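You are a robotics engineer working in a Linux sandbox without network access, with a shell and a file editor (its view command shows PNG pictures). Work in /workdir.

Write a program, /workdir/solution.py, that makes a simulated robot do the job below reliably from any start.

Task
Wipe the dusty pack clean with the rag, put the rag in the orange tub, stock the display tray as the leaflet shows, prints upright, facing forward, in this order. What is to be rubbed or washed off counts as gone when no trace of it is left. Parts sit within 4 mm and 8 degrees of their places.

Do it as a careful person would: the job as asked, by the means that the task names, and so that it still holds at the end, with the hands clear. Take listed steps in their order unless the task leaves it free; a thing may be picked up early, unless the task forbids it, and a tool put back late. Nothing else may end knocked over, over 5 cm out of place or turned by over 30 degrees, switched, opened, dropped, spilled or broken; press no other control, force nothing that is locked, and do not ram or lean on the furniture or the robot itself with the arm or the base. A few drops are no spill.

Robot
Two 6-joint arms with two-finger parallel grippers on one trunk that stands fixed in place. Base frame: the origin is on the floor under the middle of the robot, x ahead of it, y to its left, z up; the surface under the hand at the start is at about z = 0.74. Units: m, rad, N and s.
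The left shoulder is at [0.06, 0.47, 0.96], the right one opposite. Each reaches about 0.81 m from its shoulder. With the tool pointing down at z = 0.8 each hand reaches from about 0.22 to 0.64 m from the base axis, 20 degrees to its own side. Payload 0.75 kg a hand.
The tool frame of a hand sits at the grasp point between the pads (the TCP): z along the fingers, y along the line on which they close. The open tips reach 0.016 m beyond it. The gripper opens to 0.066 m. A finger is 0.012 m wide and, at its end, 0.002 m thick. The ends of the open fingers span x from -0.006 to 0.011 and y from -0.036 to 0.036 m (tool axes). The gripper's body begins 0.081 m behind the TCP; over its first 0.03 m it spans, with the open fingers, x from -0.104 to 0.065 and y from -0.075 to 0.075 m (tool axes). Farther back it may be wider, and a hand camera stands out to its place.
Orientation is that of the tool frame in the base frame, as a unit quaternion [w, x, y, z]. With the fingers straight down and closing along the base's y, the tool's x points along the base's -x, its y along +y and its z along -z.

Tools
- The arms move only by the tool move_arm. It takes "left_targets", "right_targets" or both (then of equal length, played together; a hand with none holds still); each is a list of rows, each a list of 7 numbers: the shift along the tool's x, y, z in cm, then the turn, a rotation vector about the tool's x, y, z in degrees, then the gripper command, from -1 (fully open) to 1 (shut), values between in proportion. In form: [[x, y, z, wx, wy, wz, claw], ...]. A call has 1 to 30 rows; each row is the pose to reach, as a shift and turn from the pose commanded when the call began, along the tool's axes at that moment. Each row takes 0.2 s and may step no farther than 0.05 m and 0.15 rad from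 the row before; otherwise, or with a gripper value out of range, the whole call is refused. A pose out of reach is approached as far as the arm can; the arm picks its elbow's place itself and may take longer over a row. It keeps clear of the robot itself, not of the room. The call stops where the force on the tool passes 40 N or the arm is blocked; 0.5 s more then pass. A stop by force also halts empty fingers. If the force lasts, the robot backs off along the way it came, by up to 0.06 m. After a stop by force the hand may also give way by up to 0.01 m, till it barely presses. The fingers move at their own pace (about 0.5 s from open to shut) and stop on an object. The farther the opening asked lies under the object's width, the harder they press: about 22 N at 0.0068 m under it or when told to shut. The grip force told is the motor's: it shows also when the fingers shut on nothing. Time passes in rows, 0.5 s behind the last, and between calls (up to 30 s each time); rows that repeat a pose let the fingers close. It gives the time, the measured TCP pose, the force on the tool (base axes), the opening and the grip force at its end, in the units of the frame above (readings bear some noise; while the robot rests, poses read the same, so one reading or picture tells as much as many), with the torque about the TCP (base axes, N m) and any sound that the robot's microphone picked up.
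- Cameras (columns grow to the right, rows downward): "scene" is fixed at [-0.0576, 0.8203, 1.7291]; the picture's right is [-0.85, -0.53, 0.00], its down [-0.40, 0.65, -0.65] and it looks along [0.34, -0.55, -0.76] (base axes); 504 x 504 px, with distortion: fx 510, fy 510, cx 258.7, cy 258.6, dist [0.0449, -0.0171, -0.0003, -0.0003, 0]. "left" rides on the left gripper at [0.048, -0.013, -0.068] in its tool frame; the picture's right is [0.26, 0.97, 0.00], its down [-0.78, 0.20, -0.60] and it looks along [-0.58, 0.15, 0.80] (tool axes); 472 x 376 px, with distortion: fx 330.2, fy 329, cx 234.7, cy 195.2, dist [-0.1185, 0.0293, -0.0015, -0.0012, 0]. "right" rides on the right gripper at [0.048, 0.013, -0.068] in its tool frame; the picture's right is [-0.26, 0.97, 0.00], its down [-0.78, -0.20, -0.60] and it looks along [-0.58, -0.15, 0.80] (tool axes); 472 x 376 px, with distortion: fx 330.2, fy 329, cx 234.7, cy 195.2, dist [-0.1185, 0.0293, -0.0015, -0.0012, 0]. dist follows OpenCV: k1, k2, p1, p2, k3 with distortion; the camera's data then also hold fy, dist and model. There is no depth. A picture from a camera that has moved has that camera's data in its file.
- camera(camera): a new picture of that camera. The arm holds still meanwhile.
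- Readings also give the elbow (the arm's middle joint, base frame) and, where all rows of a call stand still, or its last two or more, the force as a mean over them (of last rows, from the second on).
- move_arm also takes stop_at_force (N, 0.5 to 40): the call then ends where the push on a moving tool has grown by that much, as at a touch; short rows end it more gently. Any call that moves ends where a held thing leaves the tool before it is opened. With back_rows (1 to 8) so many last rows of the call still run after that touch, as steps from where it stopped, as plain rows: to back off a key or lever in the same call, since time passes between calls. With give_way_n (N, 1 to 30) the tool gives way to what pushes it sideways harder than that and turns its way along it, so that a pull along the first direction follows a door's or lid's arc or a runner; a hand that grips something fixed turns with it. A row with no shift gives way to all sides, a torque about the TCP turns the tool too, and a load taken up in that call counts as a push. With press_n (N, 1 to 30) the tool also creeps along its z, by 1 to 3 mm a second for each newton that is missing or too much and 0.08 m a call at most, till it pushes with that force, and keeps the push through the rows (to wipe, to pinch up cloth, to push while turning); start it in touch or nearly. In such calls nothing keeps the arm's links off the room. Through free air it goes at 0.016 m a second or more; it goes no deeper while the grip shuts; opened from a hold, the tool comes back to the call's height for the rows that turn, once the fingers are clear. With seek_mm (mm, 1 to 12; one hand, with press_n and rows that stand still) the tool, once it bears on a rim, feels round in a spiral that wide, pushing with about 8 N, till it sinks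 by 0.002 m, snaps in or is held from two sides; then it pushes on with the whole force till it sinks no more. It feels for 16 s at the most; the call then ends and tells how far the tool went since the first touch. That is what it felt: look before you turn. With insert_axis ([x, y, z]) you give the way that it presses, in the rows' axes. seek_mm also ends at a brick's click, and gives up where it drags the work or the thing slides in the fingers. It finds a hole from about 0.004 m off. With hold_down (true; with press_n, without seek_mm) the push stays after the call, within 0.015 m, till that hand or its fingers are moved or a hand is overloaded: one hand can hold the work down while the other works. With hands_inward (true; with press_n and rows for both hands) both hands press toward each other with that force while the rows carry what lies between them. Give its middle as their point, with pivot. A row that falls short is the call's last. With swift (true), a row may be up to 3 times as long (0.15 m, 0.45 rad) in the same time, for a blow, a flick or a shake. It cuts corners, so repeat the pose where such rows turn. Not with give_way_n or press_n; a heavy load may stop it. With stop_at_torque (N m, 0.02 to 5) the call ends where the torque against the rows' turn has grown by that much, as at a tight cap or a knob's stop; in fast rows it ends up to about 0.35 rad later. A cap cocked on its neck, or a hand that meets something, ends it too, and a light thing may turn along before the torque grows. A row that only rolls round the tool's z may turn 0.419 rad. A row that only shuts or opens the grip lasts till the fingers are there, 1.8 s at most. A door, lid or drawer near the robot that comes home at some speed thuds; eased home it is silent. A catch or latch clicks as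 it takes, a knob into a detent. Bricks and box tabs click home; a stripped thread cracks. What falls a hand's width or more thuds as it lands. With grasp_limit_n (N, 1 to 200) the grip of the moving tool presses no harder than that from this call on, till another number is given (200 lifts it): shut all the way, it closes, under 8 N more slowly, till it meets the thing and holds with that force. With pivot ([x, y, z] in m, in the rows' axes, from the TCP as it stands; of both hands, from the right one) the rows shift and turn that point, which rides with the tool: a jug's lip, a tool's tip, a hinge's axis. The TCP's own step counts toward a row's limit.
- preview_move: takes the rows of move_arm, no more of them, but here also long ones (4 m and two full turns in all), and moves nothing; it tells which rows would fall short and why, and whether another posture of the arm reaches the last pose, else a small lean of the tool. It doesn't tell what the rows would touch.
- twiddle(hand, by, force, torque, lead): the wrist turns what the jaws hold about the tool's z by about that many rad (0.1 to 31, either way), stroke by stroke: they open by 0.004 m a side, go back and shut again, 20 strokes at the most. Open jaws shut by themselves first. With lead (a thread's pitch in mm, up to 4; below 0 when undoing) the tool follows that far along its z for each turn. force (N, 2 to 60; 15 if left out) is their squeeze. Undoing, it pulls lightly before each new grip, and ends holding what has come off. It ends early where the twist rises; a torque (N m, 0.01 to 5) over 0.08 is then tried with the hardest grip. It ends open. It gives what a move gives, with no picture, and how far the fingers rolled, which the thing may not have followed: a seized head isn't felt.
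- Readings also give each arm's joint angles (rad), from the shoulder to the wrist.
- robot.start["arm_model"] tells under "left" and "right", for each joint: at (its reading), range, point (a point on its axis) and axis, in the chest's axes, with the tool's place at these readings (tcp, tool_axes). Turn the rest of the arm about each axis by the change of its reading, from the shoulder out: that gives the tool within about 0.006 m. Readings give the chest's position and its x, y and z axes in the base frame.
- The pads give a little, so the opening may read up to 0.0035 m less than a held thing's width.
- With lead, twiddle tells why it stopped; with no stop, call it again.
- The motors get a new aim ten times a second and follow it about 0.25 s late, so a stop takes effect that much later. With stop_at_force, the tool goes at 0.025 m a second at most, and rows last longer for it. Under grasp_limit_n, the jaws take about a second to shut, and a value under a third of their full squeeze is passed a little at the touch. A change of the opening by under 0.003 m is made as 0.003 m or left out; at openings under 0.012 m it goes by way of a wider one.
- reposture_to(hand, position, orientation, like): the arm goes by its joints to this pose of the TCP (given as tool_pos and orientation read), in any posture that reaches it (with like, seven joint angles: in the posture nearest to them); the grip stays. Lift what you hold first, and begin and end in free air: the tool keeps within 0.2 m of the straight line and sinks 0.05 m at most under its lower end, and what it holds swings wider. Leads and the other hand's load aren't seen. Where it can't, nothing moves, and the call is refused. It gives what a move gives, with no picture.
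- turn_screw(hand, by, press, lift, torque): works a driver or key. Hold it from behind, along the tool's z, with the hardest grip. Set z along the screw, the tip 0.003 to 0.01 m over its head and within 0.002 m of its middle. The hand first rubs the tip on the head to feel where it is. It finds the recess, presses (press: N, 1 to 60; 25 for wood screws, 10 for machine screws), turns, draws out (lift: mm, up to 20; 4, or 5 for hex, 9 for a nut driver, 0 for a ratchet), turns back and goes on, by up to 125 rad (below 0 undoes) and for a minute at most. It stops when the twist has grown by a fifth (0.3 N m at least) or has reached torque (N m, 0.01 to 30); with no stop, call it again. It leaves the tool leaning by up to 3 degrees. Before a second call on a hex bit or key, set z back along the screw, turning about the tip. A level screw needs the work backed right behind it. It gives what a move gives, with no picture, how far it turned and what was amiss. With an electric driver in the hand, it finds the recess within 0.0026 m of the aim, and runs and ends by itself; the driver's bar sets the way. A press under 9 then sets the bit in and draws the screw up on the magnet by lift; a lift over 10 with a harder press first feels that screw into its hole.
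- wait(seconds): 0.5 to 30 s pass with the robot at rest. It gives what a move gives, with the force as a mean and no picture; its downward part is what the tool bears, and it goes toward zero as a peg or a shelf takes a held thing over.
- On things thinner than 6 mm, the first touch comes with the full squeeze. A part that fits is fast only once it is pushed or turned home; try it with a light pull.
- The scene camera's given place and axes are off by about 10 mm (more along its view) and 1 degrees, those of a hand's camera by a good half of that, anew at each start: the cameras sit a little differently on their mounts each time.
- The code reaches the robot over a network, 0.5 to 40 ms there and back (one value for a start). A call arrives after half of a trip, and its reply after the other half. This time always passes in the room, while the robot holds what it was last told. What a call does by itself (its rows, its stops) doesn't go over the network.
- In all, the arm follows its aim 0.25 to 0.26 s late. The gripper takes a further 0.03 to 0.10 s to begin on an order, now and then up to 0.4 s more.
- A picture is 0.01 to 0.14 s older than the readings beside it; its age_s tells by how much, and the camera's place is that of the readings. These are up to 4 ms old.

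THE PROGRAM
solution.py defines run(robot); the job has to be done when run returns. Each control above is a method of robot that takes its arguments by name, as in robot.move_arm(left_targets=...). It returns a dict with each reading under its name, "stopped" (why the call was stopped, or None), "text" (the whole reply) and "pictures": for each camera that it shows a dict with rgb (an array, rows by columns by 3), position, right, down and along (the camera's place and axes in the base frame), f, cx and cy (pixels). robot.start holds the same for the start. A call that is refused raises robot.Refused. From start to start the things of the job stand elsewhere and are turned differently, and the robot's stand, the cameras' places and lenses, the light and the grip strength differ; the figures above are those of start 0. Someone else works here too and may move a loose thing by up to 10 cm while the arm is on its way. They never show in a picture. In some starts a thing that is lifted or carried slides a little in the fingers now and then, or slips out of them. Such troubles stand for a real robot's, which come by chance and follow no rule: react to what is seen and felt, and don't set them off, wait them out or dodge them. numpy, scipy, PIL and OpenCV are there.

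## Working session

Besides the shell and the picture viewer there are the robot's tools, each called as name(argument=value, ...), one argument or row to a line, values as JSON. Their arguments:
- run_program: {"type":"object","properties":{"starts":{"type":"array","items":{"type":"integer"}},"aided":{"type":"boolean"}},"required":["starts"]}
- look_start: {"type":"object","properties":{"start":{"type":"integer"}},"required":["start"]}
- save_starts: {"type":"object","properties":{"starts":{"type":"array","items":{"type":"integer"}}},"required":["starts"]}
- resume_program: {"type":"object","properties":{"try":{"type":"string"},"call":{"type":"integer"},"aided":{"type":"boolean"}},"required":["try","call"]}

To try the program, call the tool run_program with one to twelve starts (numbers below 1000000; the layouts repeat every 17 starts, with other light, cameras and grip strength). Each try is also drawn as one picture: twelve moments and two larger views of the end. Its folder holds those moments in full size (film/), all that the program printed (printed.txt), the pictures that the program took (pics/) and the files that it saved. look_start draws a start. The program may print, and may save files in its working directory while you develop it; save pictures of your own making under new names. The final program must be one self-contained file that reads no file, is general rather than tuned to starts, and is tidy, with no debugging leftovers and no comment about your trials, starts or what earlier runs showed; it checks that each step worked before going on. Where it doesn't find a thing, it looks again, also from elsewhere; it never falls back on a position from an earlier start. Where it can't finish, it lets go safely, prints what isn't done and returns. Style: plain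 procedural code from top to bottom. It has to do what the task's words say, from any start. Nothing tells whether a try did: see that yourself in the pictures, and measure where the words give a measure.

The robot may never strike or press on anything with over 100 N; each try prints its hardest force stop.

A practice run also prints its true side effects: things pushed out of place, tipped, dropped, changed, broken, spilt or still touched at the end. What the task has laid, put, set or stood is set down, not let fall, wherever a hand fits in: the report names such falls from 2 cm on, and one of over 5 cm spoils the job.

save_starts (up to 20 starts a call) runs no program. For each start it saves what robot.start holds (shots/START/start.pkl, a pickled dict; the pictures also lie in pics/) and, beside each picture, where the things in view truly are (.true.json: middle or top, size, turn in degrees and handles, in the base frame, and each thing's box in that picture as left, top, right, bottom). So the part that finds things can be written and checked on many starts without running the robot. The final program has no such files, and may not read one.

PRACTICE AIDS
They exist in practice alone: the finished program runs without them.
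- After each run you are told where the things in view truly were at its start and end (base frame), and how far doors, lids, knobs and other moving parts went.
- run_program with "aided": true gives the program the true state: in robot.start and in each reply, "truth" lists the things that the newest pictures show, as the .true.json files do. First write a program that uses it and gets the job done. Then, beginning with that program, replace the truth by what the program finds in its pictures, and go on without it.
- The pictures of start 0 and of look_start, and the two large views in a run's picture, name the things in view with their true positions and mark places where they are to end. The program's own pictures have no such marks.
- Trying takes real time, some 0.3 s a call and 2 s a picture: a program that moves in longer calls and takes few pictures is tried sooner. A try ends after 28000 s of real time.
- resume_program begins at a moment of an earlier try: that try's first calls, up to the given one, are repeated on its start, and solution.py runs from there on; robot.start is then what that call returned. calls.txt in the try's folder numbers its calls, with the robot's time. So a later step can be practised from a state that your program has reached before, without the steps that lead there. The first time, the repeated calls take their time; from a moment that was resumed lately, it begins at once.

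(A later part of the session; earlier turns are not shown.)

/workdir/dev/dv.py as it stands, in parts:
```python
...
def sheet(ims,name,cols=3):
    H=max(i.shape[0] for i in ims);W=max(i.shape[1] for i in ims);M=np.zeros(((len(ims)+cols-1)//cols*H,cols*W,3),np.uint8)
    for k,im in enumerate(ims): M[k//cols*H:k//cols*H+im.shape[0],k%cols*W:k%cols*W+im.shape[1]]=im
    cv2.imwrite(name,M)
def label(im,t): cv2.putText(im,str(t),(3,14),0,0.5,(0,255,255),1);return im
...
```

```bash
cd /workdir; cat src/s3_est.py
```

```text
# ---------------------------------------------------------------- what is known of arms and things

def enter(name, parent, M, spread, form=None):
    """Put a frame at M in its parent, with that spread in its 3 shifts and 3 turns."""
    if name not in S.things:
        size = len(S.x)
        S.things[name] = SimpleNamespace(at=slice(size, size + 6), form=form, arm=None)
        S.x, S.P = np.pad(S.x, (0, 6)), np.pad(S.P, (0, 6))
    thing = S.things[name]
    thing.parent, thing.pose, thing.known = parent, M, True
    S.x[thing.at] = S.P[thing.at, :] = S.P[:, thing.at] = 0
    loosen(name, spread)


def loosen(name, spread):
    at = S.things[name].at
    S.P[at, at] += np.diag(np.square(spread))


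def spread_of(shifts, degrees):
    return np.r_[np.broadcast_to(shifts, 3), np.broadcast_to(degrees, 3) * DEG]


def flat(distance, degrees):
    return spread_of((distance, distance, 0), (0, 0, degrees))


def frame(name):
    """Pose of a frame, and how it twists in the room with each state of the filter."""
    if name is None:
        return np.eye(4), np.zeros((6, len(S.x)))
    thing = S.things[name]
    M, J = frame(thing.parent)
    if thing.arm:
        flex = S.things[thing.arm + " flex"].at
        tool, points, axes = chain(thing.arm, S.q[thing.arm] + joint_errors(thing.arm, S.load[thing.arm]))
        axes = axes @ M[:3, :3].T
        J[:, thing.at] = np.vstack([np.cross(apply(M, points), axes).T, axes.T])
        J[:, flex] = J[:, thing.at] * S.load[thing.arm]
        return M @ tool, J
    M = M @ thing.pose @ nudge(S.x[thing.at])
    J[:, thing.at] = adjoint(M)
    return M, J


def where(name, within=None):
    return frame(name)[0] if within is None else inv(frame(within)[0]) @ frame(name)[0]


def joint_errors(hand, load):
    return S.x[S.things[hand + " joints"].at] + S.x[S.things[hand + " flex"].at] * load


def doubt(name, within):
    """Spread of a thing's pose against another frame, in the thing's own axes."""
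    M, J = frame(name)
    J = adjoint(inv(M)) @ (J - frame(within)[1])
    return np.sqrt(np.maximum(np.diag(J @ S.P @ J.T), 0))


def hand_to(name, parent, spread):
    """From now on the thing rides with another frame."""
    (M, J), (N, K), thing = frame(name), frame(parent), S.things[name]
    F = np.eye(len(S.x))
    F[thing.at] = adjoint(inv(M)) @ (J - K)
    S.P = F @ S.P @ F.T
    thing.parent, thing.pose, S.x[thing.at] = parent, inv(N) @ M, 0
    loosen(name, spread)


def rides_with(name, root):
    return name is not None and (name == root or rides_with(S.things[name].parent, root))


def family(root):
    return [name for name, thing in S.things.items() if thing.form and thing.known and rides_with(name, root)]


def note_arm(hand, tool):
    """Take in where the motors say the tool is; part of its error fades as the arm moves."""
    q = solve(hand, tool, S.q[hand])
    if q is not None:
        at, keep = S.things[hand].at, np.exp(-abs(q - S.q[hand]).sum() / 1.0)
        S.x[at] *= keep
        S.P[at, :] *= keep
        S.P[:, at] *= keep
        loosen(hand, spread_of(0.0004, 0.1) * np.sqrt(1 - keep ** 2))
        S.q[hand], S.load[hand] = q, gravity_torques(hand, q)


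def note_reply(reply):
    S.reply = reply
    for hand in SIDE:
        note_arm(hand, read_tool(reply, hand))
        S.opening[hand] = reply[hand + "_opening"]
        for side in (-1, 1):
            S.things[f"{hand} finger {side}"].pose = shift(y=side * S.opening[hand] / 2)


def read_tool(reply, hand):
    return pose(reply[hand + "_tool_pos"], from_quaternion(reply[hand + "_orientation"]))


def read_camera(picture):
    u, _, v = np.linalg.svd(np.array([picture["right"], picture["down"], picture["along"]]).T)
    return pose(picture["position"], u @ v)


def begin(robot):
    start = robot.start
    S.robot, S.things, S.x, S.P = robot, {}, np.zeros(0), np.zeros((0, 0))
    S.q, S.load, S.opening, S.mount = {}, {}, {}, {}
    S.goal, S.aim, S.heading, S.trim, S.grip = {}, {}, {}, {}, dict.fromkeys(SIDE, 0.066)
    enter("scene camera", None, read_camera(start["pictures"]["scene"]), spread_of((0.01, 0.01, 0.02), 1))
    for hand in SIDE:
        S.q[hand] = np.delete(start[hand + "_joint angles"], 2)
        S.mount[hand] = inv(read_tool(start, hand)) @ read_camera(start["pictures"][hand])
        enter(hand + " base", None, np.eye(4), spread_of(0.005, 0.25))
        enter(hand + " flex", None, np.eye(4), np.array([0, 1.5, 1.5, 5, 5, 0]) / 1000)
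        enter(hand + " joints", hand + " base", np.eye(4), np.array([1, 1, 1, 3, 3, 3]) * DEG)
        S.things[hand + " joints"].arm = hand
        enter(hand, hand + " joints", np.eye(4), spread_of(0.0004, 0.1))
        enter(hand + " camera", hand, S.mount[hand], spread_of((0.004, 0.004, 0.008), 0.5))
        for side in (-1, 1):
            enter(f"{hand} finger {side}", hand, np.eye(4), np.zeros(6), shape("black", *finger_parts(side), step=2))
    note_reply(start)


# ---------------------------------------------------------------- pictures

def view_of(camera, picture):
    """A picture with its lens and, for each colour, how much every pixel has of it."""
    rgb = picture["rgb"].astype(np.float32)
    soft = cv2.GaussianBlur(rgb, (0, 0), 0.7)
    logs = np.log(soft + 6)
    blue, green = logs[..., 2] - logs[..., 0], logs[..., 1] - (logs[..., 0] + logs[..., 2]) / 2
    bright = soft.max(2)
    colours = {
        "black": ramp(bright, 95, 45),
        "grey": ramp(blue, -0.15, 0.0) * ramp(blue, 0.6, 0.45) * ramp(abs(green - 0.04), 0.14, 0.1) * ramp(bright, 70, 100),
        "white": ramp(abs(blue), 0.25, 0.15) * ramp(abs(green), 0.14, 0.08) * ramp(bright, 90, 120),
        "blue": ramp(blue, 0.3, 0.7) * ramp(green, -0.1, 0.05),
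        "purple": ramp(green, -0.1, -0.3) * ramp(blue, -0.45, -0.2),
        "red": ramp(green, -0.12, -0.3) * ramp(blue, -0.4, -0.7),
        "orange": ramp(blue, -0.62, -0.8) * ramp(green, -0.25, -0.15) * ramp(green, 0.1, 0.05),
        "green": ramp(green, 0.09, 0.16) * ramp(abs(blue + 0.05), 0.35, 0.25) * ramp(bright, 60, 90),
    }
    colours["print"] = np.maximum(colours["blue"], colours["purple"])
    robot = ramp(bright, 95, 75) * ramp(abs(blue), 0.35, 0.25) * ramp(abs(green), 0.16, 0.1)
    return SimpleNamespace(camera=camera + " camera", picture=picture, rgb=rgb, colours=colours, robot=robot,
                           light=cv2.GaussianBlur((rgb / 255) ** 2.2, (0, 0), 0.7), size=np.array(rgb.shape[1::-1]))


def snap(camera):
    picture = S.robot.camera(camera=camera)["pictures"][camera]
    if camera in SIDE:
        note_arm(camera, read_camera(picture) @ inv(S.mount[camera]))
    return view_of(camera, picture)


def pixels(view, X):
    """Where points, given in the camera's frame, show; far outside if they do not."""
    p = view.picture
    x, y = np.moveaxis(X[..., :2] / np.maximum(X[..., 2:], 0.005), -1, 0)
    x, y = np.clip(x, -1.5, 1.5), np.clip(y, -1.5, 1.5)
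    r = np.minimum(x * x + y * y, 1.5)
    k1, k2, p1, p2, k3 = p.get("dist", np.zeros(5))
    gain = 1 + r * (k1 + r * (k2 + r * k3))
    return np.stack([p["f"] * (x * gain + 2 * p1 * x * y + p2 * (r + 2 * x * x)) + p["cx"],
                     p.get("fy", p["f"]) * (y * gain + p1 * (r + 2 * y * y) + 2 * p2 * x * y) + p["cy"]], -1)


def in_picture(view, uv, margin=0):
    return ((uv >= margin) & (uv <= view.size - 1 - margin)).all(-1)


def sample(image, uv):
    return cv2.remap(image, uv.astype(np.float32), None, cv2.INTER_LINEAR, borderMode=cv2.BORDER_REPLICATE)


def first_hits(planes, eye, rays):
    """For each ray, at what multiple of it the first of the convex parts is met."""
    gap = -(planes[..., :3] @ eye + planes[..., 3])
    rate = (rays @ planes[..., :3].reshape(-1, 3).T).reshape(len(rays), *gap.shape) + 1e-12
    t = gap / rate
    enters, leaves = np.where(rate < 0, t, -np.inf).max(2), np.where(rate > 0, t, np.inf).min(2)
    return np.where((enters < leaves) & (leaves > 0), enters, np.inf).min(1)


def hidden(view, X, skip=()):
    """Which points of the room the known things hide from the camera."""
    eye = where(view.camera)[:3, 3]
    rays, covered = X - eye, np.zeros(len(X), bool)
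    for name in family_of_all():
        if name not in skip:
            M, form = where(name), S.things[name].form
            near = norm(np.cross(unit(rays), apply(M, form.middle) - eye), axis=1) < form.radius
            if near.any():
                reach = first_hits(form.planes, apply(inv(M), eye), rays[near] @ M[:3, :3])
                covered[near] |= reach < 1 - 0.001 / norm(rays[near], axis=1)
    return covered


def family_of_all():
    return [name for name, thing in S.things.items() if thing.form and thing.known]


def outline(view, name):
    """The samples of a thing's outline that should show, with their outward directions."""
    form, M, C = S.things[name].form, where(name), where(view.camera)
    eye = apply(inv(M), C[:3, 3])
    rays = form.points - eye
    keep = ((form.face1 * rays).sum(1) < 0) != ((form.face2 * rays).sum(1) < 0)
    keep &= in_picture(view, pixels(view, apply(inv(C) @ M, form.points)), 3)
    index = np.nonzero(keep)[0]
    rays, far = rays[index], norm(rays[index], axis=1)
    out = unit(np.cross(form.along[index], rays))
    out *= np.sign((out * (form.face1 + form.face2)[index]).sum(1))[:, None]
    keep = first_hits(form.planes, eye, rays) > 1 - 0.0004 / far
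    for angle in (0.002, 0.008):
        keep &= np.isinf(first_hits(form.planes[:len(form.outlined)], eye, rays + out * far[:, None] * angle))
    index, out, far = index[keep], out[keep], far[keep, None]
    keep = np.ones(len(index), bool)
    for angle in (-0.008, 0.008):
        keep &= ~hidden(view, apply(M, form.points[index] + out * far * angle), [name])
    return form.points[index[keep]], form.along[index[keep]], out[keep]


def find_edges(view, name, samples, span):
    """Look along each sample's normal for the rim of the thing's colour.

    Gives the normals, how far out the rim lies in pixels, and how clear it is."""
    points, along, out = samples
    to_camera = where(name, view.camera)
    uv, ahead, beside = pixels(view, apply(to_camera, [points, points + along * 1e-4, points + out * 1e-4]))
    normal = unit((ahead - uv)[:, ::-1] * (1, -1))
    normal *= np.sign((normal * (beside - uv)).sum(1))[:, None]
    steps = np.arange(-span - 3, span + 3.1, 0.5)
    line = uv[:, None] + steps[:, None] * normal[:, None]
    has, light = sample(view.colours[S.things[name].form.colour], line), sample(view.light, line)
    slope = norm(light[:, 7:-5] - light[:, 5:-7], axis=2) + 1e-6
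    drop = np.clip(np.maximum(has[:, :-12], has[:, 3:-9]) - np.minimum(has[:, 12:], has[:, 9:-3]), 0, 1)
    if span <= 3:
        contrast = slope / (norm(light[:, 6:-6], axis=2) + 0.03)
        drop = np.maximum(drop, 0.5 * has[:, 2:-10] * ramp(contrast, 0.05, 0.12))
    drop *= in_picture(view, line[:, 6:-6], 2)
    steps, row = steps[6:-6], np.arange(len(uv))[:, None]
    best = (drop * np.sqrt(slope / slope.max(1, keepdims=True)) * np.exp(-0.5 * (steps / span) ** 2)).argmax(1)
    clear, best = drop[row[:, 0], best], best.astype(float)
    for _ in range(2):
        around = np.clip(best.round().astype(int)[:, None] + np.arange(-3, 4), 0, len(steps) - 1)
        weight = (slope[row, around] / slope[row, around].max(1, keepdims=True)) ** 3
        best = (weight * around).sum(1) / weight.sum(1)
    return normal, steps[0] + best / 2, np.where(clear > 0.3, clear, 0)


def adjust(view, names, spans):
    """Correct the filter so that the outlines of these things lie on the picture's edges.

    Gives how surprising the correction was, as a squared number of spreads."""
    before, size = S.x.copy(), len(S.x)
    for k, span in enumerate(spans):
        if k == 0 or (span != spans[k - 1] and spans[k - 1] > 4):
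            samples = {name: outline(view, name) for name in names}
        C, K = frame(view.camera)
        H, pull = np.zeros((size, size)), np.zeros(size)
        for name in names:
            if len(samples[name][0]):
                M, J = frame(name)
                normal, offset, clear = find_edges(view, name, samples[name], span)
                X = apply(inv(C) @ M, samples[name][0])
                slope = np.c_[normal, -(normal * X[:, :2]).sum(1) / X[:, 2]] * view.picture["f"] / X[:, 2:]
                slope = slope @ (inv(M) @ C)[:3, :3].T
                rows = np.c_[slope, np.cross(samples[name][0], slope)]
                noise = max(0.7, span / 4)
                weight = clear / noise ** 2 / (1 + (offset / noise) ** 2)
                h, g = rows.T @ (rows * weight[:, None]), rows.T @ (weight * offset)
                floor = inv(np.eye(6) + h @ np.diag(spread_of(0.0001, 0.05) ** 2))
                J = adjoint(inv(M)) @ (J - K)
                H += J.T @ floor @ h @ J
                pull += J.T @ floor @ g
        gain = inv(np.eye(size) + H @ S.P)
        force = gain @ (pull + H @ (S.x - before))
        S.x = before + S.P @ force
    S.P = S.P @ gain
    S.P = (S.P + S.P.T) / 2
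    return force @ (S.x - before)


def agreement(view, names):
    """How many outline samples of these things should show, and the share that does."""
    fits = [np.zeros(0)]
    for name in names:
        samples = outline(view, name)
        if len(samples[0]):
            _, offset, clear = find_edges(view, name, samples, 3)
            fits.append((clear > 0) & (abs(offset) < 1.2))
    fits = np.concatenate(fits)
    return len(fits), fits.sum() / max(len(fits), 1)


def remember():
    return S.x.copy(), S.P.copy(), {name: dict(vars(thing)) for name, thing in S.things.items()}


def restore(memory):
    S.x, S.P = memory[0].copy(), memory[1].copy()
    for name, fields in memory[2].items():
        vars(S.things[name]).update(fields)


def spans_for(view, name):
    """Search widths in pixels, from what is in doubt down to the finest."""
    spread = doubt(name, view.camera)
    far = max(norm(where(name, view.camera)[:3, 3]), 0.08)
    widest = 2.5 * (spread[:3].max() + 0.08 * spread[3:].max()) * view.picture["f"] / far
    return [span for span in (40, 40, 28, 20, 14, 10, 10, 7, 5, 5) if span < widest + 3] + [3, 3, 3]


def lock_on(view, name, members, least, spans=None):
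    """Fit the members' outlines, and keep the result only if the picture bears it out."""
    memory = remember()
    surprise = adjust(view, members, spans or spans_for(view, name))
    count, share = agreement(view, members)
    if count >= least and share >= 0.72 and surprise < 30 + 3 * len(members):
        return count * share
    restore(memory)
    return 0


def search(view, name, members, reach, yaws, cell):
    """The best places and yaws of a standing thing, by the colours of its members' silhouettes."""
    root, C = where(name), where(view.camera)
    eye, steps, found = C[:3, 3], np.round(np.broadcast_to(reach, 2) / cell).astype(int), []
    upright = on_table(*root[:2, 3], 0)
    layers = []
    for member in members:
        form, inside = S.things[member].form, where(member, name)
        corners = [apply(inside, part) for part in form.sought]
        height = TABLE + np.vstack(corners)[:, 2].mean()
        half = int((1.15 * norm(np.vstack(corners)[:, :2], axis=1).max() + 0.04) / cell)
        gx, gy = np.meshgrid(*(np.arange(-n - half, n + half + 1) * cell for n in steps), indexing="ij")
        X = np.stack([gx + root[0, 3], gy + root[1, 3], np.full(gx.shape, height)], -1)
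        uv = pixels(view, apply(inv(C), X))
        has = sample(view.colours[form.sought_colour], uv) * in_picture(view, uv)
        lacks = (1 - has) * (1 - sample(view.robot, uv)) * in_picture(view, uv)
        layers.append((corners, height, half, has.astype(np.float32), (has - form.strict * lacks).astype(np.float32)))
    for yaw in yaws:
        score = 0
        for corners, height, half, has, evidence in layers:
            mask = np.zeros((2 * half + 1, 2 * half + 1), np.uint8)
            for part in corners:
                rays = apply(upright @ rz(yaw), part) - eye
                spots = (eye + rays * (height - eye[2]) / np.minimum(rays[:, 2:], -0.02) - root[:3, 3]) / cell + half
                cv2.fillConvexPoly(mask, cv2.convexHull((spots[:, 1::-1] * 16).astype(np.int32)), 1, shift=4)
            ring = cv2.dilate(mask, np.ones((7, 7), np.uint8)) - cv2.dilate(mask, np.ones((3, 3), np.uint8))
            score += (cv2.matchTemplate(evidence, mask.astype(np.float32), cv2.TM_CCORR)
                      - cv2.matchTemplate(has, ring.astype(np.float32), cv2.TM_CCORR)) / max(mask.sum(), 1)
        spot = np.unravel_index(score.argmax(), score.shape)
        found.append((score.max() / len(layers), *(root[:2, 3] + (np.array(spot) - steps) * cell), yaw))
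    return sorted(found, reverse=True)


def fingers(hand):
    return [f"{hand} finger {side}" for side in (-1, 1)]
```

```bash
cd /workdir; cat src/s4_motion.py; cat dev/dv.py; cat tmp/pre.py
```

```text
# ---------------------------------------------------------------- room for the arms

def skin(x0, x1, y0, y1, z0, z1, gap=14):
    """Points on a box given in mm."""
    axes = [np.linspace(a, b, int(np.ceil((b - a) / gap)) + 1) for a, b in ((x0, x1), (y0, y1), (z0, z1))]
    grid = np.stack(np.meshgrid(*axes), -1).reshape(-1, 3)
    return grid[((grid == (x0, y0, z0)) | (grid == (x1, y1, z1))).any(1)] / 1000


BODY = {hand: np.vstack([skin(-20, 20, -75, 75, -112, -81), skin(-106, -50, -23, 23, -150, -108),
                         skin(30, 64, -13 * side - 12, -13 * side + 12, -88, -64),
                         skin(-32, 32, -28, 28, -215, -81, 20)]) for hand, side in SIDE.items()}
FINGER = np.array([(x, y, z) for z in (16, 8, 0, -10, -22, -36, -50, -66, -80) for t in [min(16 - z, 80) / 46]
                   for x in (-1.5 - 16 * t, 3.5 - 3 * t, 8.6 + 9.3 * t) for y in (4.3 * t, 1.6 + 20 * t)]) / 1000


def true_tool(hand, q):
    M = chain(hand, q + joint_errors(hand, gravity_torques(hand, q)))[0]
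    return where(hand + " base") @ M @ nudge(S.x[S.things[hand].at])


def angles_for(hand, M, near=None):
    """Motor angles that truly bring the tool to M, or None."""
    q = solve(hand, inv(where(hand + " base")) @ M @ inv(nudge(S.x[S.things[hand].at])), near)
    if q is not None:
        q = q - joint_errors(hand, gravity_torques(hand, q))
        if (q > LOWEST + 0.04).all() and (q < HIGHEST - 0.02).all() and q[2] > 0.42 and q[4] > 0.12:
            return q
    return None


def hand_points(hand, opening, load=True):
    """Points, in the tool's frame, on the hand and on what it holds."""
    points = [BODY[hand]] + [(FINGER + (0, opening / 2, 0)) * (1, side, 1) for side in (-1, 1)]
    for name in family(hand) if load else []:
        if "finger" not in name:
            points.append(apply(where(name, hand), S.things[name].form.skin))
    return np.vstack(points)


def obstacles(hand, skip=()):
    """What stands in this hand's way: the things it does not hold, and the other arm."""
    things = [(inv(where(name)), S.things[name].form) for name in family_of_all()
              if name not in skip and not rides_with(name, hand) and "finger" not in name]
    other = OTHER[hand]
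    joints = chain(other, S.q[other])[1]
    arm = apply(where(other), hand_points(other, S.opening[other], False))
    return things, arm, joints[[2, 4]]


def clearance(hand, q, points, around):
    """The least distance of the hand and forearm from the table and the obstacles."""
    things, arm, forearm = around
    joints = chain(hand, q)[1]
    X = np.vstack([apply(true_tool(hand, q), points), np.linspace(joints[2], joints[4], 11)])
    thick = np.r_[np.zeros(len(points)), np.full(11, 0.04)]
    least = (X[:, 2] - thick).min() - TABLE
    for into, form in things:
        local = apply(into, X)
        near = norm(local - form.middle, axis=1) - thick < form.radius + min(least, 0.04)
        if near.any():
            gaps = (form.planes[..., :3] @ local[near].T + form.planes[..., 3:]).max(1).min(0)
            least = min(least, (gaps - thick[near]).min())
    if norm(X.mean(0) - arm.mean(0)) < 0.5:
        Y = np.vstack([arm, np.linspace(*forearm, 11)])
        gaps = cdist(X, Y) - thick[:, None] - np.r_[np.zeros(len(arm)), np.full(11, 0.04)]
        least = min(least, gaps.min() - 0.003)
    return least


# ---------------------------------------------------------------- moving

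SAG = np.array([0, 2.7, 3, 14, 11, 0]) / 1000
FRICTION = np.array([5, 3, 2.5, 2.3, 1.8, 5]) / 1000
LOADED_FRICTION = np.array([0, 1.2, 1.3, 0, 0, 0]) / 1000


def aim_for(hand, q):
    """The angles to command so that the soft joints come to rest at q."""
    load = gravity_torques(hand, q)
    return q - SAG * load + S.heading[hand] * (FRICTION + LOADED_FRICTION * abs(load)) + S.trim[hand]


def take_control(hand):
    """Command the pose the hand is in, so that the command is known."""
    S.goal[hand], S.heading[hand], S.trim[hand] = S.q[hand].copy(), np.zeros(6), np.zeros(6)
    aim = aim_for(hand, S.q[hand])
    S.aim[hand] = chain(hand, aim)[0]
    note_reply(S.robot.reposture_to(hand=hand, position=S.aim[hand][:3, 3].tolist(),
                                    orientation=to_quaternion(S.aim[hand]), like=np.insert(aim, 2, 0).tolist()))


def send(hand, aims, grips=None, **options):
    """Play tool poses as rows, cut to the size and number that a call takes."""
    rows, last = [], S.aim[hand]
    for aim, opening in zip(aims, grips or [S.grip[hand]] * len(aims)):
        d = nudge_of(inv(last) @ aim)
        count = int(max(norm(d[:3]) / 0.048, norm(d[3:]) / 0.14)) + 1
        rows += [(last @ nudge(d * (k + 1) / count), opening) for k in range(count)]
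        last = aim
    while rows:
        targets = []
        while rows and len(targets) < 30:
            d = nudge_of(inv(S.aim[hand]) @ rows[0][0])
            if norm(d[3:]) > 2.8:
                break
            last, S.grip[hand] = rows.pop(0)
            targets.append([*(d[:3] * 100).tolist(), *(d[3:] / DEG).tolist(), 1 - S.grip[hand] / 0.033])
        reply = S.robot.move_arm(**{hand + "_targets": targets}, **options)
        S.aim[hand] = last
        note_reply(reply)
        if reply["stopped"]:
            take_control(hand)
            raise Trouble(f"the {hand} arm stopped: {reply['stopped']}")


def follow(hand, path, opening=None):
    """Run through motor angles, one set a row."""
    aims = []
    for q in path:
        step = q - S.goal[hand]
        S.heading[hand] = np.clip(S.heading[hand] + step / 0.0015, -1, 1)
        S.trim[hand] *= np.exp(-abs(step).sum() / 0.3)
        S.goal[hand] = q
        aims.append(chain(hand, aim_for(hand, q))[0])
    send(hand, aims, None if opening is None else [opening] * len(aims))


def set_grip(hand, opening):
    send(hand, [S.aim[hand]] * 2, [opening] * 2)


def pinch(hand, force):
    """Shut the fingers with at most that force; gives the opening they stop at."""
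    send(hand, [S.aim[hand]] * 2, [0] * 2, grasp_limit_n=force)
    return S.opening[hand]


def line(hand, goal, speed, start=None):
    """Motor angles along a straight line of the tool, or None where it leaves the reach."""
    q = S.goal[hand] if start is None else start
    A = true_tool(hand, q)
    d = nudge_of(inv(A) @ goal)
    count = int(max(norm(d[:3]), 0.25 * norm(d[3:])) / (0.2 * speed)) + 1
    path = [q]
    for k in range(count):
        q = angles_for(hand, A @ nudge(d * (k + 1) / count), q)
        if q is None or abs(q - path[-1]).max() > 0.5:
            return None
        path.append(q)
    return path[1:]


def glide(hand, goals, speed=0.06, opening=None):
    """Move the tool in straight lines through true poses."""
    path = [S.goal[hand]]
    for goal in goals:
        part = line(hand, goal, speed, path[-1])
        if part is None:
            raise Trouble(f"the {hand} arm cannot reach that far")
        path += part
    follow(hand, path[1:], opening)


def settle(hand, goal, point=(0, 0, 0), within=0.0012, tries=4):
    """Correct the joints until a point that rides with the tool is where the goal puts it."""
    for k in range(tries + 1):
        miss = norm(apply(where(hand), point) - apply(goal, point))
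        q = angles_for(hand, goal, S.goal[hand])
        if miss < within or k == tries or q is None:
            return miss
        error = q - S.q[hand]
        reverse = (error * S.heading[hand] < 0) & (abs(error) > 0.002)
        S.heading[hand] = np.where(reverse, np.sign(error), S.heading[hand])
        S.trim[hand] += np.clip(np.where(reverse, 0.3, 0.7) * (S.goal[hand] - S.q[hand]), -0.015, 0.015)
        S.goal[hand] = q
        send(hand, [chain(hand, aim_for(hand, q))[0]])


def swing(corners):
    """Motor angles along straight lines in joint space, gentle at the ends of each."""
    path = []
    for a, b in zip(corners, corners[1:]):
        count = int(max(abs(b - a)[:3].max() / 0.055, abs(b - a)[3:].sum() / 0.12)) + 1
        path += [a + (b - a) * (k + 1) / count for k in range(count)]
    return path


def route(hand, q, opening=None, margin=0.02, start=None):
    """A clear way to these motor angles, over the things if need be; None if there is none."""
    start = S.goal[hand] if start is None else start
    points = hand_points(hand, max(S.opening[hand], opening or 0))
    around = obstacles(hand)
    ends = [clearance(hand, end, points, around) - 0.002 for end in (start, q)]
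    up, fold = np.array([0, -1, 0, 0, 1, 0]), np.array([0, -1, 0.8, 0, 0.2, 0])
    for rise in [up * 0, up * 0.1, up * 0.2, fold * 0.3, up * 0.35, fold * 0.3 + up * 0.2, up * 0.5, fold * 0.6 + up * 0.3]:
        lifted = [np.clip(end + rise, LOWEST + 0.1, HIGHEST - 0.05) for end in (start, q)]
        path = swing([start, *lifted, q] if rise.any() else [start, q])
        for k, step in enumerate(path):
            need = min(margin, ends[0] + 0.04 * abs(step - start).max(), ends[1] + 0.04 * abs(step - q).max())
            if clearance(hand, step, points, around) < need:
                break
        else:
            return path
    return None


def travel(hand, M, opening=None):
    q = angles_for(hand, M)
    path = None if q is None else route(hand, q, opening)
    if path is None:
        raise Trouble(f"no clear way for the {hand} arm")
    follow(hand, path, opening)


def slant(azimuth, dip):
    """The direction with that bearing, that many degrees below the level."""
    return np.array([np.cos(azimuth) * np.cos(dip * DEG), np.sin(azimuth) * np.cos(dip * DEG), -np.sin(dip * DEG)])


def strain(q):
    """How awkward a posture is."""
    return (4 * max(0.9 - q[2], 0) + 2 * max(0.5 - q[4], 0) + 2 * max(q[4] - 1.9, 0)
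            + max(abs(q[3]) - 1.0, 0) + 2 * max(abs(q[5]) - 2.4, 0))


def aim_camera(hand, target, distance, direction, opening=0.066):
    """Bring the hand's camera to see the target along that direction, clear of the fingers."""
    C = where(hand + " camera", hand)
    sight = C[:3, :3] @ unit(np.array([0, -0.2 if opening > 0.05 else -0.33, 1]))
    axis = np.cross(sight, direction)
    level = turn(unit(axis) * np.arctan2(norm(axis), sight @ direction))
    choices = []
    for roll in np.arange(0, 360, 15) * DEG:
        R = turn(direction * roll) @ level
        q = angles_for(hand, pose(target - distance * direction - R @ C[:3, 3], R))
        if q is not None:
            choices.append((strain(q) + 0.25 * abs(q - S.goal[hand]).sum() + 2 * R[2, 2], tuple(q)))
    points, around = hand_points(hand, opening), obstacles(hand)
    for _, q in sorted(choices)[:8]:
        if clearance(hand, np.array(q), points, around) > 0.025:
            path = route(hand, np.array(q), opening)
            if path:
                follow(hand, path + path[-1:], opening if opening > 0.05 else None)
                return True
    return False

# dev helpers (exec'd after the src files)
import pickle,sys,os,time
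np.set_printoptions(precision=2,suppress=True,linewidth=170)
def overlay(view,names=None,sc=2,rot=True):
    im=cv2.resize(np.ascontiguousarray(view.picture['rgb'][:,:,::-1]),None,fx=sc,fy=sc,interpolation=cv2.INTER_CUBIC)
    for name in (names if names is not None else family_of_all()):
        s=outline(view,name)
        if not len(s[0]): continue
        uv=pixels(view,apply(where(name,view.camera),s[0]));_,off,cl=find_edges(view,name,s,3)
        for a,o,c in zip(uv,off,cl):
            cv2.circle(im,tuple(np.round(((a+.5)*sc-.5)*8).astype(int).tolist()),8,(0,255,0) if c>0 and abs(o)<1.2 else (0,0,255),-1,cv2.LINE_AA,3)
    return im[::-1,::-1].copy() if rot and view.camera!='scene camera' else im
def sheet(ims,name,cols=3):
    H=max(i.shape[0] for i in ims);W=max(i.shape[1] for i in ims);M=np.zeros(((len(ims)+cols-1)//cols*H,cols*W,3),np.uint8)
    for k,im in enumerate(ims): M[k//cols*H:k//cols*H+im.shape[0],k%cols*W:k%cols*W+im.shape[1]]=im
    cv2.imwrite(name,M)
def label(im,t): cv2.putText(im,str(t),(3,14),0,0.5,(0,255,255),1);return im
def show(M): return np.r_[M[:3,3]*1000,turn_of(M)/DEG].round(1)
LOG=[]
def keep(view,tag=''):
    LOG.append(dict(tag=tag,camera=view.camera,picture=view.picture,q={h:S.q[h].copy() for h in SIDE},opening=dict(S.opening),mem=remember(),reply=S.reply));return view
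def dump(): 
    for e in LOG:
        for f in e['mem'][2].values(): f['form']=None
    pickle.dump((S.robot.start,LOG),open('log.pkl','wb'))
def recall(e):
    S.q={h:e['q'][h].copy() for h in SIDE};S.load={h:gravity_torques(h,S.q[h]) for h in SIDE};S.opening=dict(e['opening']);S.x,S.P=e['mem'][0].copy(),e['mem'][1].copy()
    old=S.things;S.things={k:SimpleNamespace(**{**f,'form':old[k].form if k in old else None}) for k,f in e['mem'][2].items()}
    return view_of(e['camera'].split()[0],e['picture'])
TRUE={}
def truths(r):
    for t in r.get('truth',[]): TRUE[t['name']]=t
    return r.get('truth',[])
def tpose(name): t=TRUE[name];return on_table(*t.get('centre',t.get('top'))[:2],t['yaw']*DEG)
def state(h): return f"t={S.reply['t']:.0f} op={S.opening[h]*1000:.1f} g={S.reply[h+'_grip_force']} F={S.reply[h+'_force']}"
def fitshape(obs,build,par,free,spans,prior=2.0,loose=(.003,1.5)):
    """obs: list of (entry-like recall function giving view, name). per-observation pose is free."""
    from scipy.spatial import cKDTree
    D=[np.zeros(6) for _ in obs];p0=dict(par)
    for span in spans:
        names=free if span<=7 else [];N=6*len(obs)+len(names);H=np.zeros((N,N));g=np.zeros(N);rs=[];cache={}
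        for a,(get,name,arg) in enumerate(obs):
            if arg not in cache:
                cache[arg]=(build(par,arg),[build({**par,k:par[k]+.01},arg) for k in names])
            form,alts=cache[arg]
            v=get();t=S.things[name];t.form=form;t.pose=t.pose@nudge(S.x[t.at])@nudge(D[a]);S.x[t.at]=0
            s=outline(v,name);W=1/spread_of(*loose)**2;sl=slice(6*a,6*a+6);H[sl,sl]+=np.diag(W);g[sl]-=W*D[a]
            if len(s[0])<4: continue
            n,off,cl=find_edges(v,name,s,span);M=where(name,v.camera);X=apply(M,s[0])
            slope=(np.c_[n,-(n*X[:,:2]).sum(1)/X[:,2]]*v.picture['f']/X[:,2:])@M[:3,:3]
            J=np.zeros((len(X),N));J[:,sl]=np.c_[slope,np.cross(s[0],slope)]
            for k,f in enumerate(alts):
                d,i=cKDTree(f.points).query(s[0]);J[:,6*len(obs)+k]=((f.points[i]-s[0])*slope).sum(1)/.01*(d<1e-4)
            no=max(.5,span/4);w=cl/no**2/(1+(off/no)**2);H+=J.T@(J*w[:,None]);g+=J.T@(w*off);rs.append(off[cl>0])
        for k,nm in enumerate(names): H[6*len(obs)+k,6*len(obs)+k]+=1/prior**2;g[6*len(obs)+k]-=(par[nm]-p0[nm])/prior**2
        x=np.linalg.solve(H,g)
        for a in range(len(obs)): D[a]+=x[6*a:6*a+6]
        for k,nm in enumerate(names): par[nm]+=x[6*len(obs)+k]
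    print('med',np.median(abs(np.concatenate(rs))).round(2),len(np.concatenate(rs)),{k:round(float(v),2) for k,v in par.items()})
    return D
def posed(obs,D,build,par):
    for (get,name,arg),d in zip(obs,D):
        v=get();t=S.things[name];t.form=build(par,arg);t.pose=t.pose@nudge(S.x[t.at])@nudge(d);S.x[t.at]=0;yield v,name
def see(h,names,tag=''):
    v=snap(h);r=[round(lock_on(v,n,[n],40)) for n in names];keep(v,tag)
    if not r[0]: print('no lock',tag,names)
def packs_truth():
    r=S.robot.camera(camera='scene');return [(t['name'][4:7],t['centre'],t['yaw'],t['tilt']) for t in truths(r) if 'pack' in t['name']]
def prep(robot,NR=3):
    begin(robot);truths(robot.start)
    for h in SIDE:
        v=view_of(h,robot.start['pictures'][h]);adjust(v,fingers(h),[40,40,30,20,14,10,6,4,3,3]);take_control(h)
    enter('tray',None,tpose('display tray'),flat(.0005,.3),shape('grey',*tray_parts()))
    enter('blue rack',None,tpose('blue rack'),flat(.001,.5),shape('blue',rack_parts()))
    enter('purple rack',None,tpose('purple rack'),flat(.001,.5),shape('purple',rack_parts()))
    enter('carton',None,tpose('dusty pack')@shift(-.05,.0444),flat(.001,.5),shape('brown',[box(-98,98,-85,100,0,128)]))
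    enter('sign',None,tpose('red sign'),flat(.001,.5),shape('red',[box(-220,65,-5,5,0,165)]))
    enter('leaflet',None,on_table(.63,-.1,-90*DEG),flat(.001,.5),shape('white',[box(-220,220,0,5,0,5)+box(-220,220,90,95,300,305)]))
    c=where('tray')[:3,3]+(0,0,.05)
    for az,dip,d in((0,70,.3),(60,55,.3),(120,65,.25))[:NR]:
        if aim_camera('right',c,d,slant(az*DEG,dip)): see('right',['tray','blue rack'],'cal')
    if NR and aim_camera('right',where('purple rack')[:3,3],.3,slant(0,65)): see('right',['purple rack','blue rack'],'cal')
    for az,dip,d in((-70,55,.32),(-30,60,.3),(-100,45,.3),(-50,40,.3)):
        if aim_camera('left',c,d,slant(az*DEG,dip)): see('left',['tray'],'cal')
```

View /workdir/start0/pics/000_scene.png

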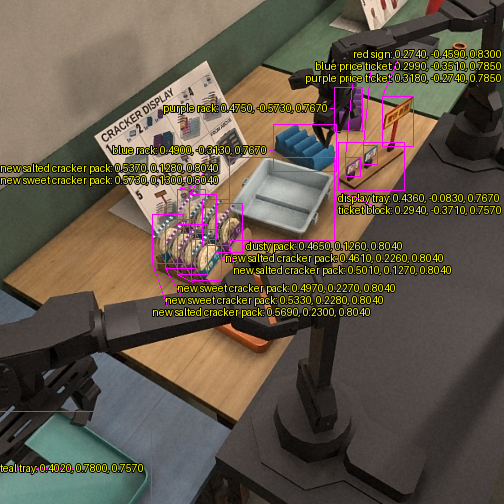

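```bash
cd /workdir; cat tmp/u7.py tmp/u9.py dev/layouts.py dev/load.py tmp/sh.py; python3 -c "
import json,glob
f=sorted(glob.glob('shots/1/pics/*scene*.true.json'))[0]
d=json.load(open(f))
for t in (d if isinstance(d,list) else d['things']): print({k:v for k,v in t.items() if k!='box'})
"
```

```text
exec(open('/workdir/dev/load.py').read())
st,L=pickle.load(open('runs/008_start1/log.pkl','rb'));begin(SimpleNamespace(start=st))
def build(p,colour):
    parts=[]
    for z,x0,e in((p['zt'],p['xt'],'t'),(-p['zb'],p['xb'],'b')):
        for k in range(6):
            x=x0+p['per']*k
            parts.append([(x+dx*p['w']/2-dz*p['sl'],p[f'{e}{k}']+dy,z+dz*p['h']) for dx in(-1,1) for dz in(-1,1) for dy in(-.3,.3)])
    xs=(-p['bw'],-30,-15,15,30,p['bw']);ys=(p['y0'],p['y1'],p['y2'],p['y2'],p['y1'],p['y0'])
    for k in range(5):
        parts.append([(xs[j],-ys[j]+dy,z+xs[j]*p['bs']/43) for j in(k,k+1) for z in(p['b0z'],p['b1z']) for dy in(0,.5)])
    lens=[(r*np.cos(t),y,r*np.sin(t)) for t in np.arange(12)*np.pi/6 for r,y in((39,-1),(39,3),(25,-6),(25,7))]
    return shape(colour,parts,[lens],step=5)
par=dict(zt=58,zb=58,xt=-31.5,xb=-31,per=13.3,w=6.7,sl=2.4,h=4,bw=43,y0=1,y1=6.5,y2=9.3,bs=5,b0z=-19,b1z=7.5,**{f'{e}{k}':0. for e in 'tb' for k in range(6)})
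def getter(i):
    def get():
        v=recall(L[i])
        for n,t in S.things.items(): t.known=t.form is not None and(n=='pack' or 'finger' in n)
        S.things['pack'].known=True;S.things['pack'].pose=S.things['pack'].pose@shift(-.002,0,0);return v
    return get
obs=[(getter(i),'pack','blue') for i in(14,15,18,19,20,23,27,21)]
D=fitshape(obs,build,par,[k for k in par if k not in('zt','bw')],[10,10,7,7,5,5,4,4,3,3,3,3])
print(np.array(D)*[1000,1000,1000,57,57,57])
sheet([overlay(v,[n],2)[200:,200:750] for v,n in posed(obs,D,build,par)],'tmp/a.png',4)
exec(open('/workdir/dev/load.py').read())
st,L=pickle.load(open('runs/004_start1/log2.pkl','rb'));begin(SimpleNamespace(start=st))
def getter(i,name,M):
    def get():
        v=recall(L[i]);enter(name,None,M,flat(0,0))
        for n,t in S.things.items(): t.known=n==name or 'finger' in n
        return v
    return get
ims=[]
def T_(p,c): return shape(c,[box(-p['w'],p['w'],-p['t'],p['t'],p['z0'],p['z1'])]+([box(-p['s'],p['s'],-p['t'],p['t'],p['zs'],p['z0'])] if c=='red' else []))
par=dict(w=28,t=1.5,z0=25,z1=60)
obs=[(getter(i,'t',shift(.276,y,.755)@rz(-90*DEG)),'t',c) for i in range(26,38) for y,c in((-.261,'purple'),(-.341,'blue'))]
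D=fitshape(obs,T_,par,list(par),[10,7,7,5,5,4,3,3,3],loose=(.001,1));print((np.array(D)*[1000,1000,1000,57,57,57]).mean(0))
ims+=[overlay(v,[n],1) for v,n in list(posed(obs,D,T_,par))[::7]]
par=dict(w=65,t=1.5,z0=100,z1=150,s=9,zs=22)
obs=[(getter(i,'t',shift(.279,-.451,.755)@rz(-90*DEG)@rx(-1*DEG)),'t','red') for i in range(30,42)]
D=fitshape(obs,T_,par,list(par),[14,10,7,7,5,5,4,3,3,3],loose=(.001,1.5));print((np.array(D)*[1000,1000,1000,57,57,57]).mean(0))
ims+=[overlay(v,[n],1) for v,n in list(posed(obs,D,T_,par))[3::2]][:4]
def U(p,c): return shape(c,[rounded(p['a'],p['a'],p['r'],p['h'])+rounded(p['a0'],p['a0'],p['r'],0)])
par=dict(a=82,r=20,h=38,a0=78)
obs=[(getter(i,'t',on_table(.303,.267,-93*DEG)),'t','orange') for i in range(42,51)]
D=fitshape(obs,U,par,list(par),[20,14,10,7,7,7,7,5,5,4,3,3,3],prior=5,loose=(.001,.5));print((np.array(D)*[1000,1000,1000,57,57,57]).mean(0))
ims+=[overlay(v,[n],1) for v,n in list(posed(obs,D,U,par))[::2]][:4]
sheet(ims,'tmp/a.png',4)
import json,numpy as np
def layout(i):
    T={}
    for c in ['scene','left','right']:
        for t in json.load(open(f'/workdir/shots/{i}/pics/000_{c}.true.json'))['things']: T[t['name']]=t
    o={k:(*t.get('centre',t.get('top'))[:2],t.get('yaw',0)) for k,t in T.items()}
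    x,y,a=o['dusty pack'];c,s=np.cos(np.radians(a)),np.sin(np.radians(a))
    o['carton']=(x-(c*.05+s*.0444),y-(s*.05-c*.0444),a)
    return o
import glob
for _f in sorted(glob.glob('/workdir/src/s[1-9]*.py'))+['/workdir/dev/dv.py']: exec(compile(open(_f).read(),_f,'exec'))
exec(open('/workdir/dev/load.py').read())
run,cols,sc=sys.argv[1],int(sys.argv[2]),float(sys.argv[3]);st,L=pickle.load(open(f'runs/{run}/log.pkl','rb'))
sel=eval(sys.argv[4]) if len(sys.argv)>4 else range(len(L));ims=[]
for i in sel:
    e=L[i];im=np.ascontiguousarray(e['picture']['rgb'][:,:,::-1]);im=im if 'scene' in e['camera'] else im[::-1,::-1].copy()
    ims.append(label(cv2.resize(im,None,fx=sc,fy=sc,interpolation=cv2.INTER_CUBIC),f"{i} {e['camera'][0]} {e['tag']}"))
sheet(ims,'tmp/a.png',cols);print(len(L))
{'name': 'rag', 'centre': [0.282, 0.112, 0.752], 'corners': [[0.368, 0.166, 0.747], [0.238, 0.169, 0.743], [0.225, 0.022, 0.743], [0.253, 0.022, 0.748]], 'top_z': 0.772, 'own_corners': [[0.368, 0.166, 0.747], [0.309, 0.109, 0.743], [0.225, 0.022, 0.743], [0.238, 0.169, 0.743]], 'lies_open': 0.5}
{'name': 'dusty pack', 'centre': [0.472, 0.136, 0.804], 'size': [0.086, 0.124, 0.019], 'yaw': -82.0, 'tilt': 75, 'foot_top_z': [0.742, 0.867]}
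{'name': 'tub', 'top': [0.303, 0.267, 0.744], 'size': [0.154, 0.154], 'yaw': -93.0}
{'name': 'display tray', 'centre': [0.422, -0.094, 0.767], 'size': [0.243, 0.234, 0.055], 'yaw': -86.0, 'tilt': 0, 'foot_top_z': [0.74, 0.795]}
{'name': 'purple rack', 'centre': [0.423, -0.511, 0.767], 'size': [0.096, 0.171, 0.055], 'yaw': 107.0, 'tilt': 0, 'foot_top_z': [0.74, 0.795]}
{'name': 'new sweet cracker pack', 'centre': [0.493, 0.24, 0.804], 'size': [0.086, 0.124, 0.019], 'yaw': -82.0, 'tilt': 75, 'foot_top_z': [0.742, 0.867]}
{'name': 'new sweet cracker pack', 'centre': [0.528, 0.245, 0.804], 'size': [0.086, 0.124, 0.019], 'yaw': -82.0, 'tilt': 75, 'foot_top_z': [0.742, 0.867]}
{'name': 'new sweet cracker pack', 'centre': [0.578, 0.151, 0.804], 'size': [0.086, 0.124, 0.019], 'yaw': -82.0, 'tilt': 75, 'foot_top_z': [0.742, 0.867]}
{'name': 'purple price ticket', 'centre': [0.276, -0.261, 0.785], 'size': [0.056, 0.003, 0.06], 'yaw': -90.0, 'tilt': 0, 'foot_top_z': [0.755, 0.815]}
{'name': 'blue rack', 'centre': [0.466, -0.318, 0.767], 'size': [0.096, 0.171, 0.055], 'yaw': 86.0, 'tilt': 0, 'foot_top_z': [0.74, 0.795]}
{'name': 'new salted cracker pack', 'centre': [0.457, 0.235, 0.804], 'size': [0.086, 0.124, 0.019], 'yaw': -82.0, 'tilt': 75, 'foot_top_z': [0.742, 0.867]}
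{'name': 'new salted cracker pack', 'centre': [0.507, 0.141, 0.804], 'size': [0.086, 0.124, 0.019], 'yaw': -82.0, 'tilt': 75, 'foot_top_z': [0.742, 0.867]}
{'name': 'new salted cracker pack', 'centre': [0.543, 0.146, 0.804], 'size': [0.086, 0.124, 0.019], 'yaw': -82.0, 'tilt': 75, 'foot_top_z': [0.742, 0.867]}
{'name': 'new salted cracker pack', 'centre': [0.564, 0.25, 0.804], 'size': [0.086, 0.124, 0.019], 'yaw': -82.0, 'tilt': 75, 'foot_top_z': [0.742, 0.867]}
{'name': 'blue price ticket', 'centre': [0.276, -0.341, 0.785], 'size': [0.056, 0.003, 0.06], 'yaw': -90.0, 'tilt': 0, 'foot_top_z': [0.755, 0.815]}
{'name': 'red sign', 'centre': [0.279, -0.451, 0.83], 'size': [0.13, 0.003, 0.15], 'yaw': -90.0, 'tilt': 2, 'foot_top_z': [0.755, 0.905]}
```

```bash
cd /workdir; cat > tmp/sh2.py <<'E'
exec(open('/workdir/dev/load.py').read())
f,cols,sc=sys.argv[1],int(sys.argv[2]),float(sys.argv[3]);st,L=pickle.load(open(f,'rb'))
sel=eval(sys.argv[4]) if len(sys.argv)>4 else range(len(L));ims=[]
for i in sel:
    e=L[i];im=np.ascontiguousarray(e['picture']['rgb'][:,:,::-1]);im=im if 'scene' in e['camera'] else im[::-1,::-1].copy()
    ims.append(label(cv2.resize(im,None,fx=sc,fy=sc,interpolation=cv2.INTER_AREA if sc<1 else cv2.INTER_CUBIC),f"{i} {e['camera'][0]} {e['tag']}"))
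sheet(ims,'tmp/a.png',cols);print(len(L))
E
python3 tmp/sh2.py runs/004_start1/log2.pkl 4 0.75 "[2,6,10,14,18,26,30,34,38,42,43,44,45,46,48,50]"
```

```text
51
```

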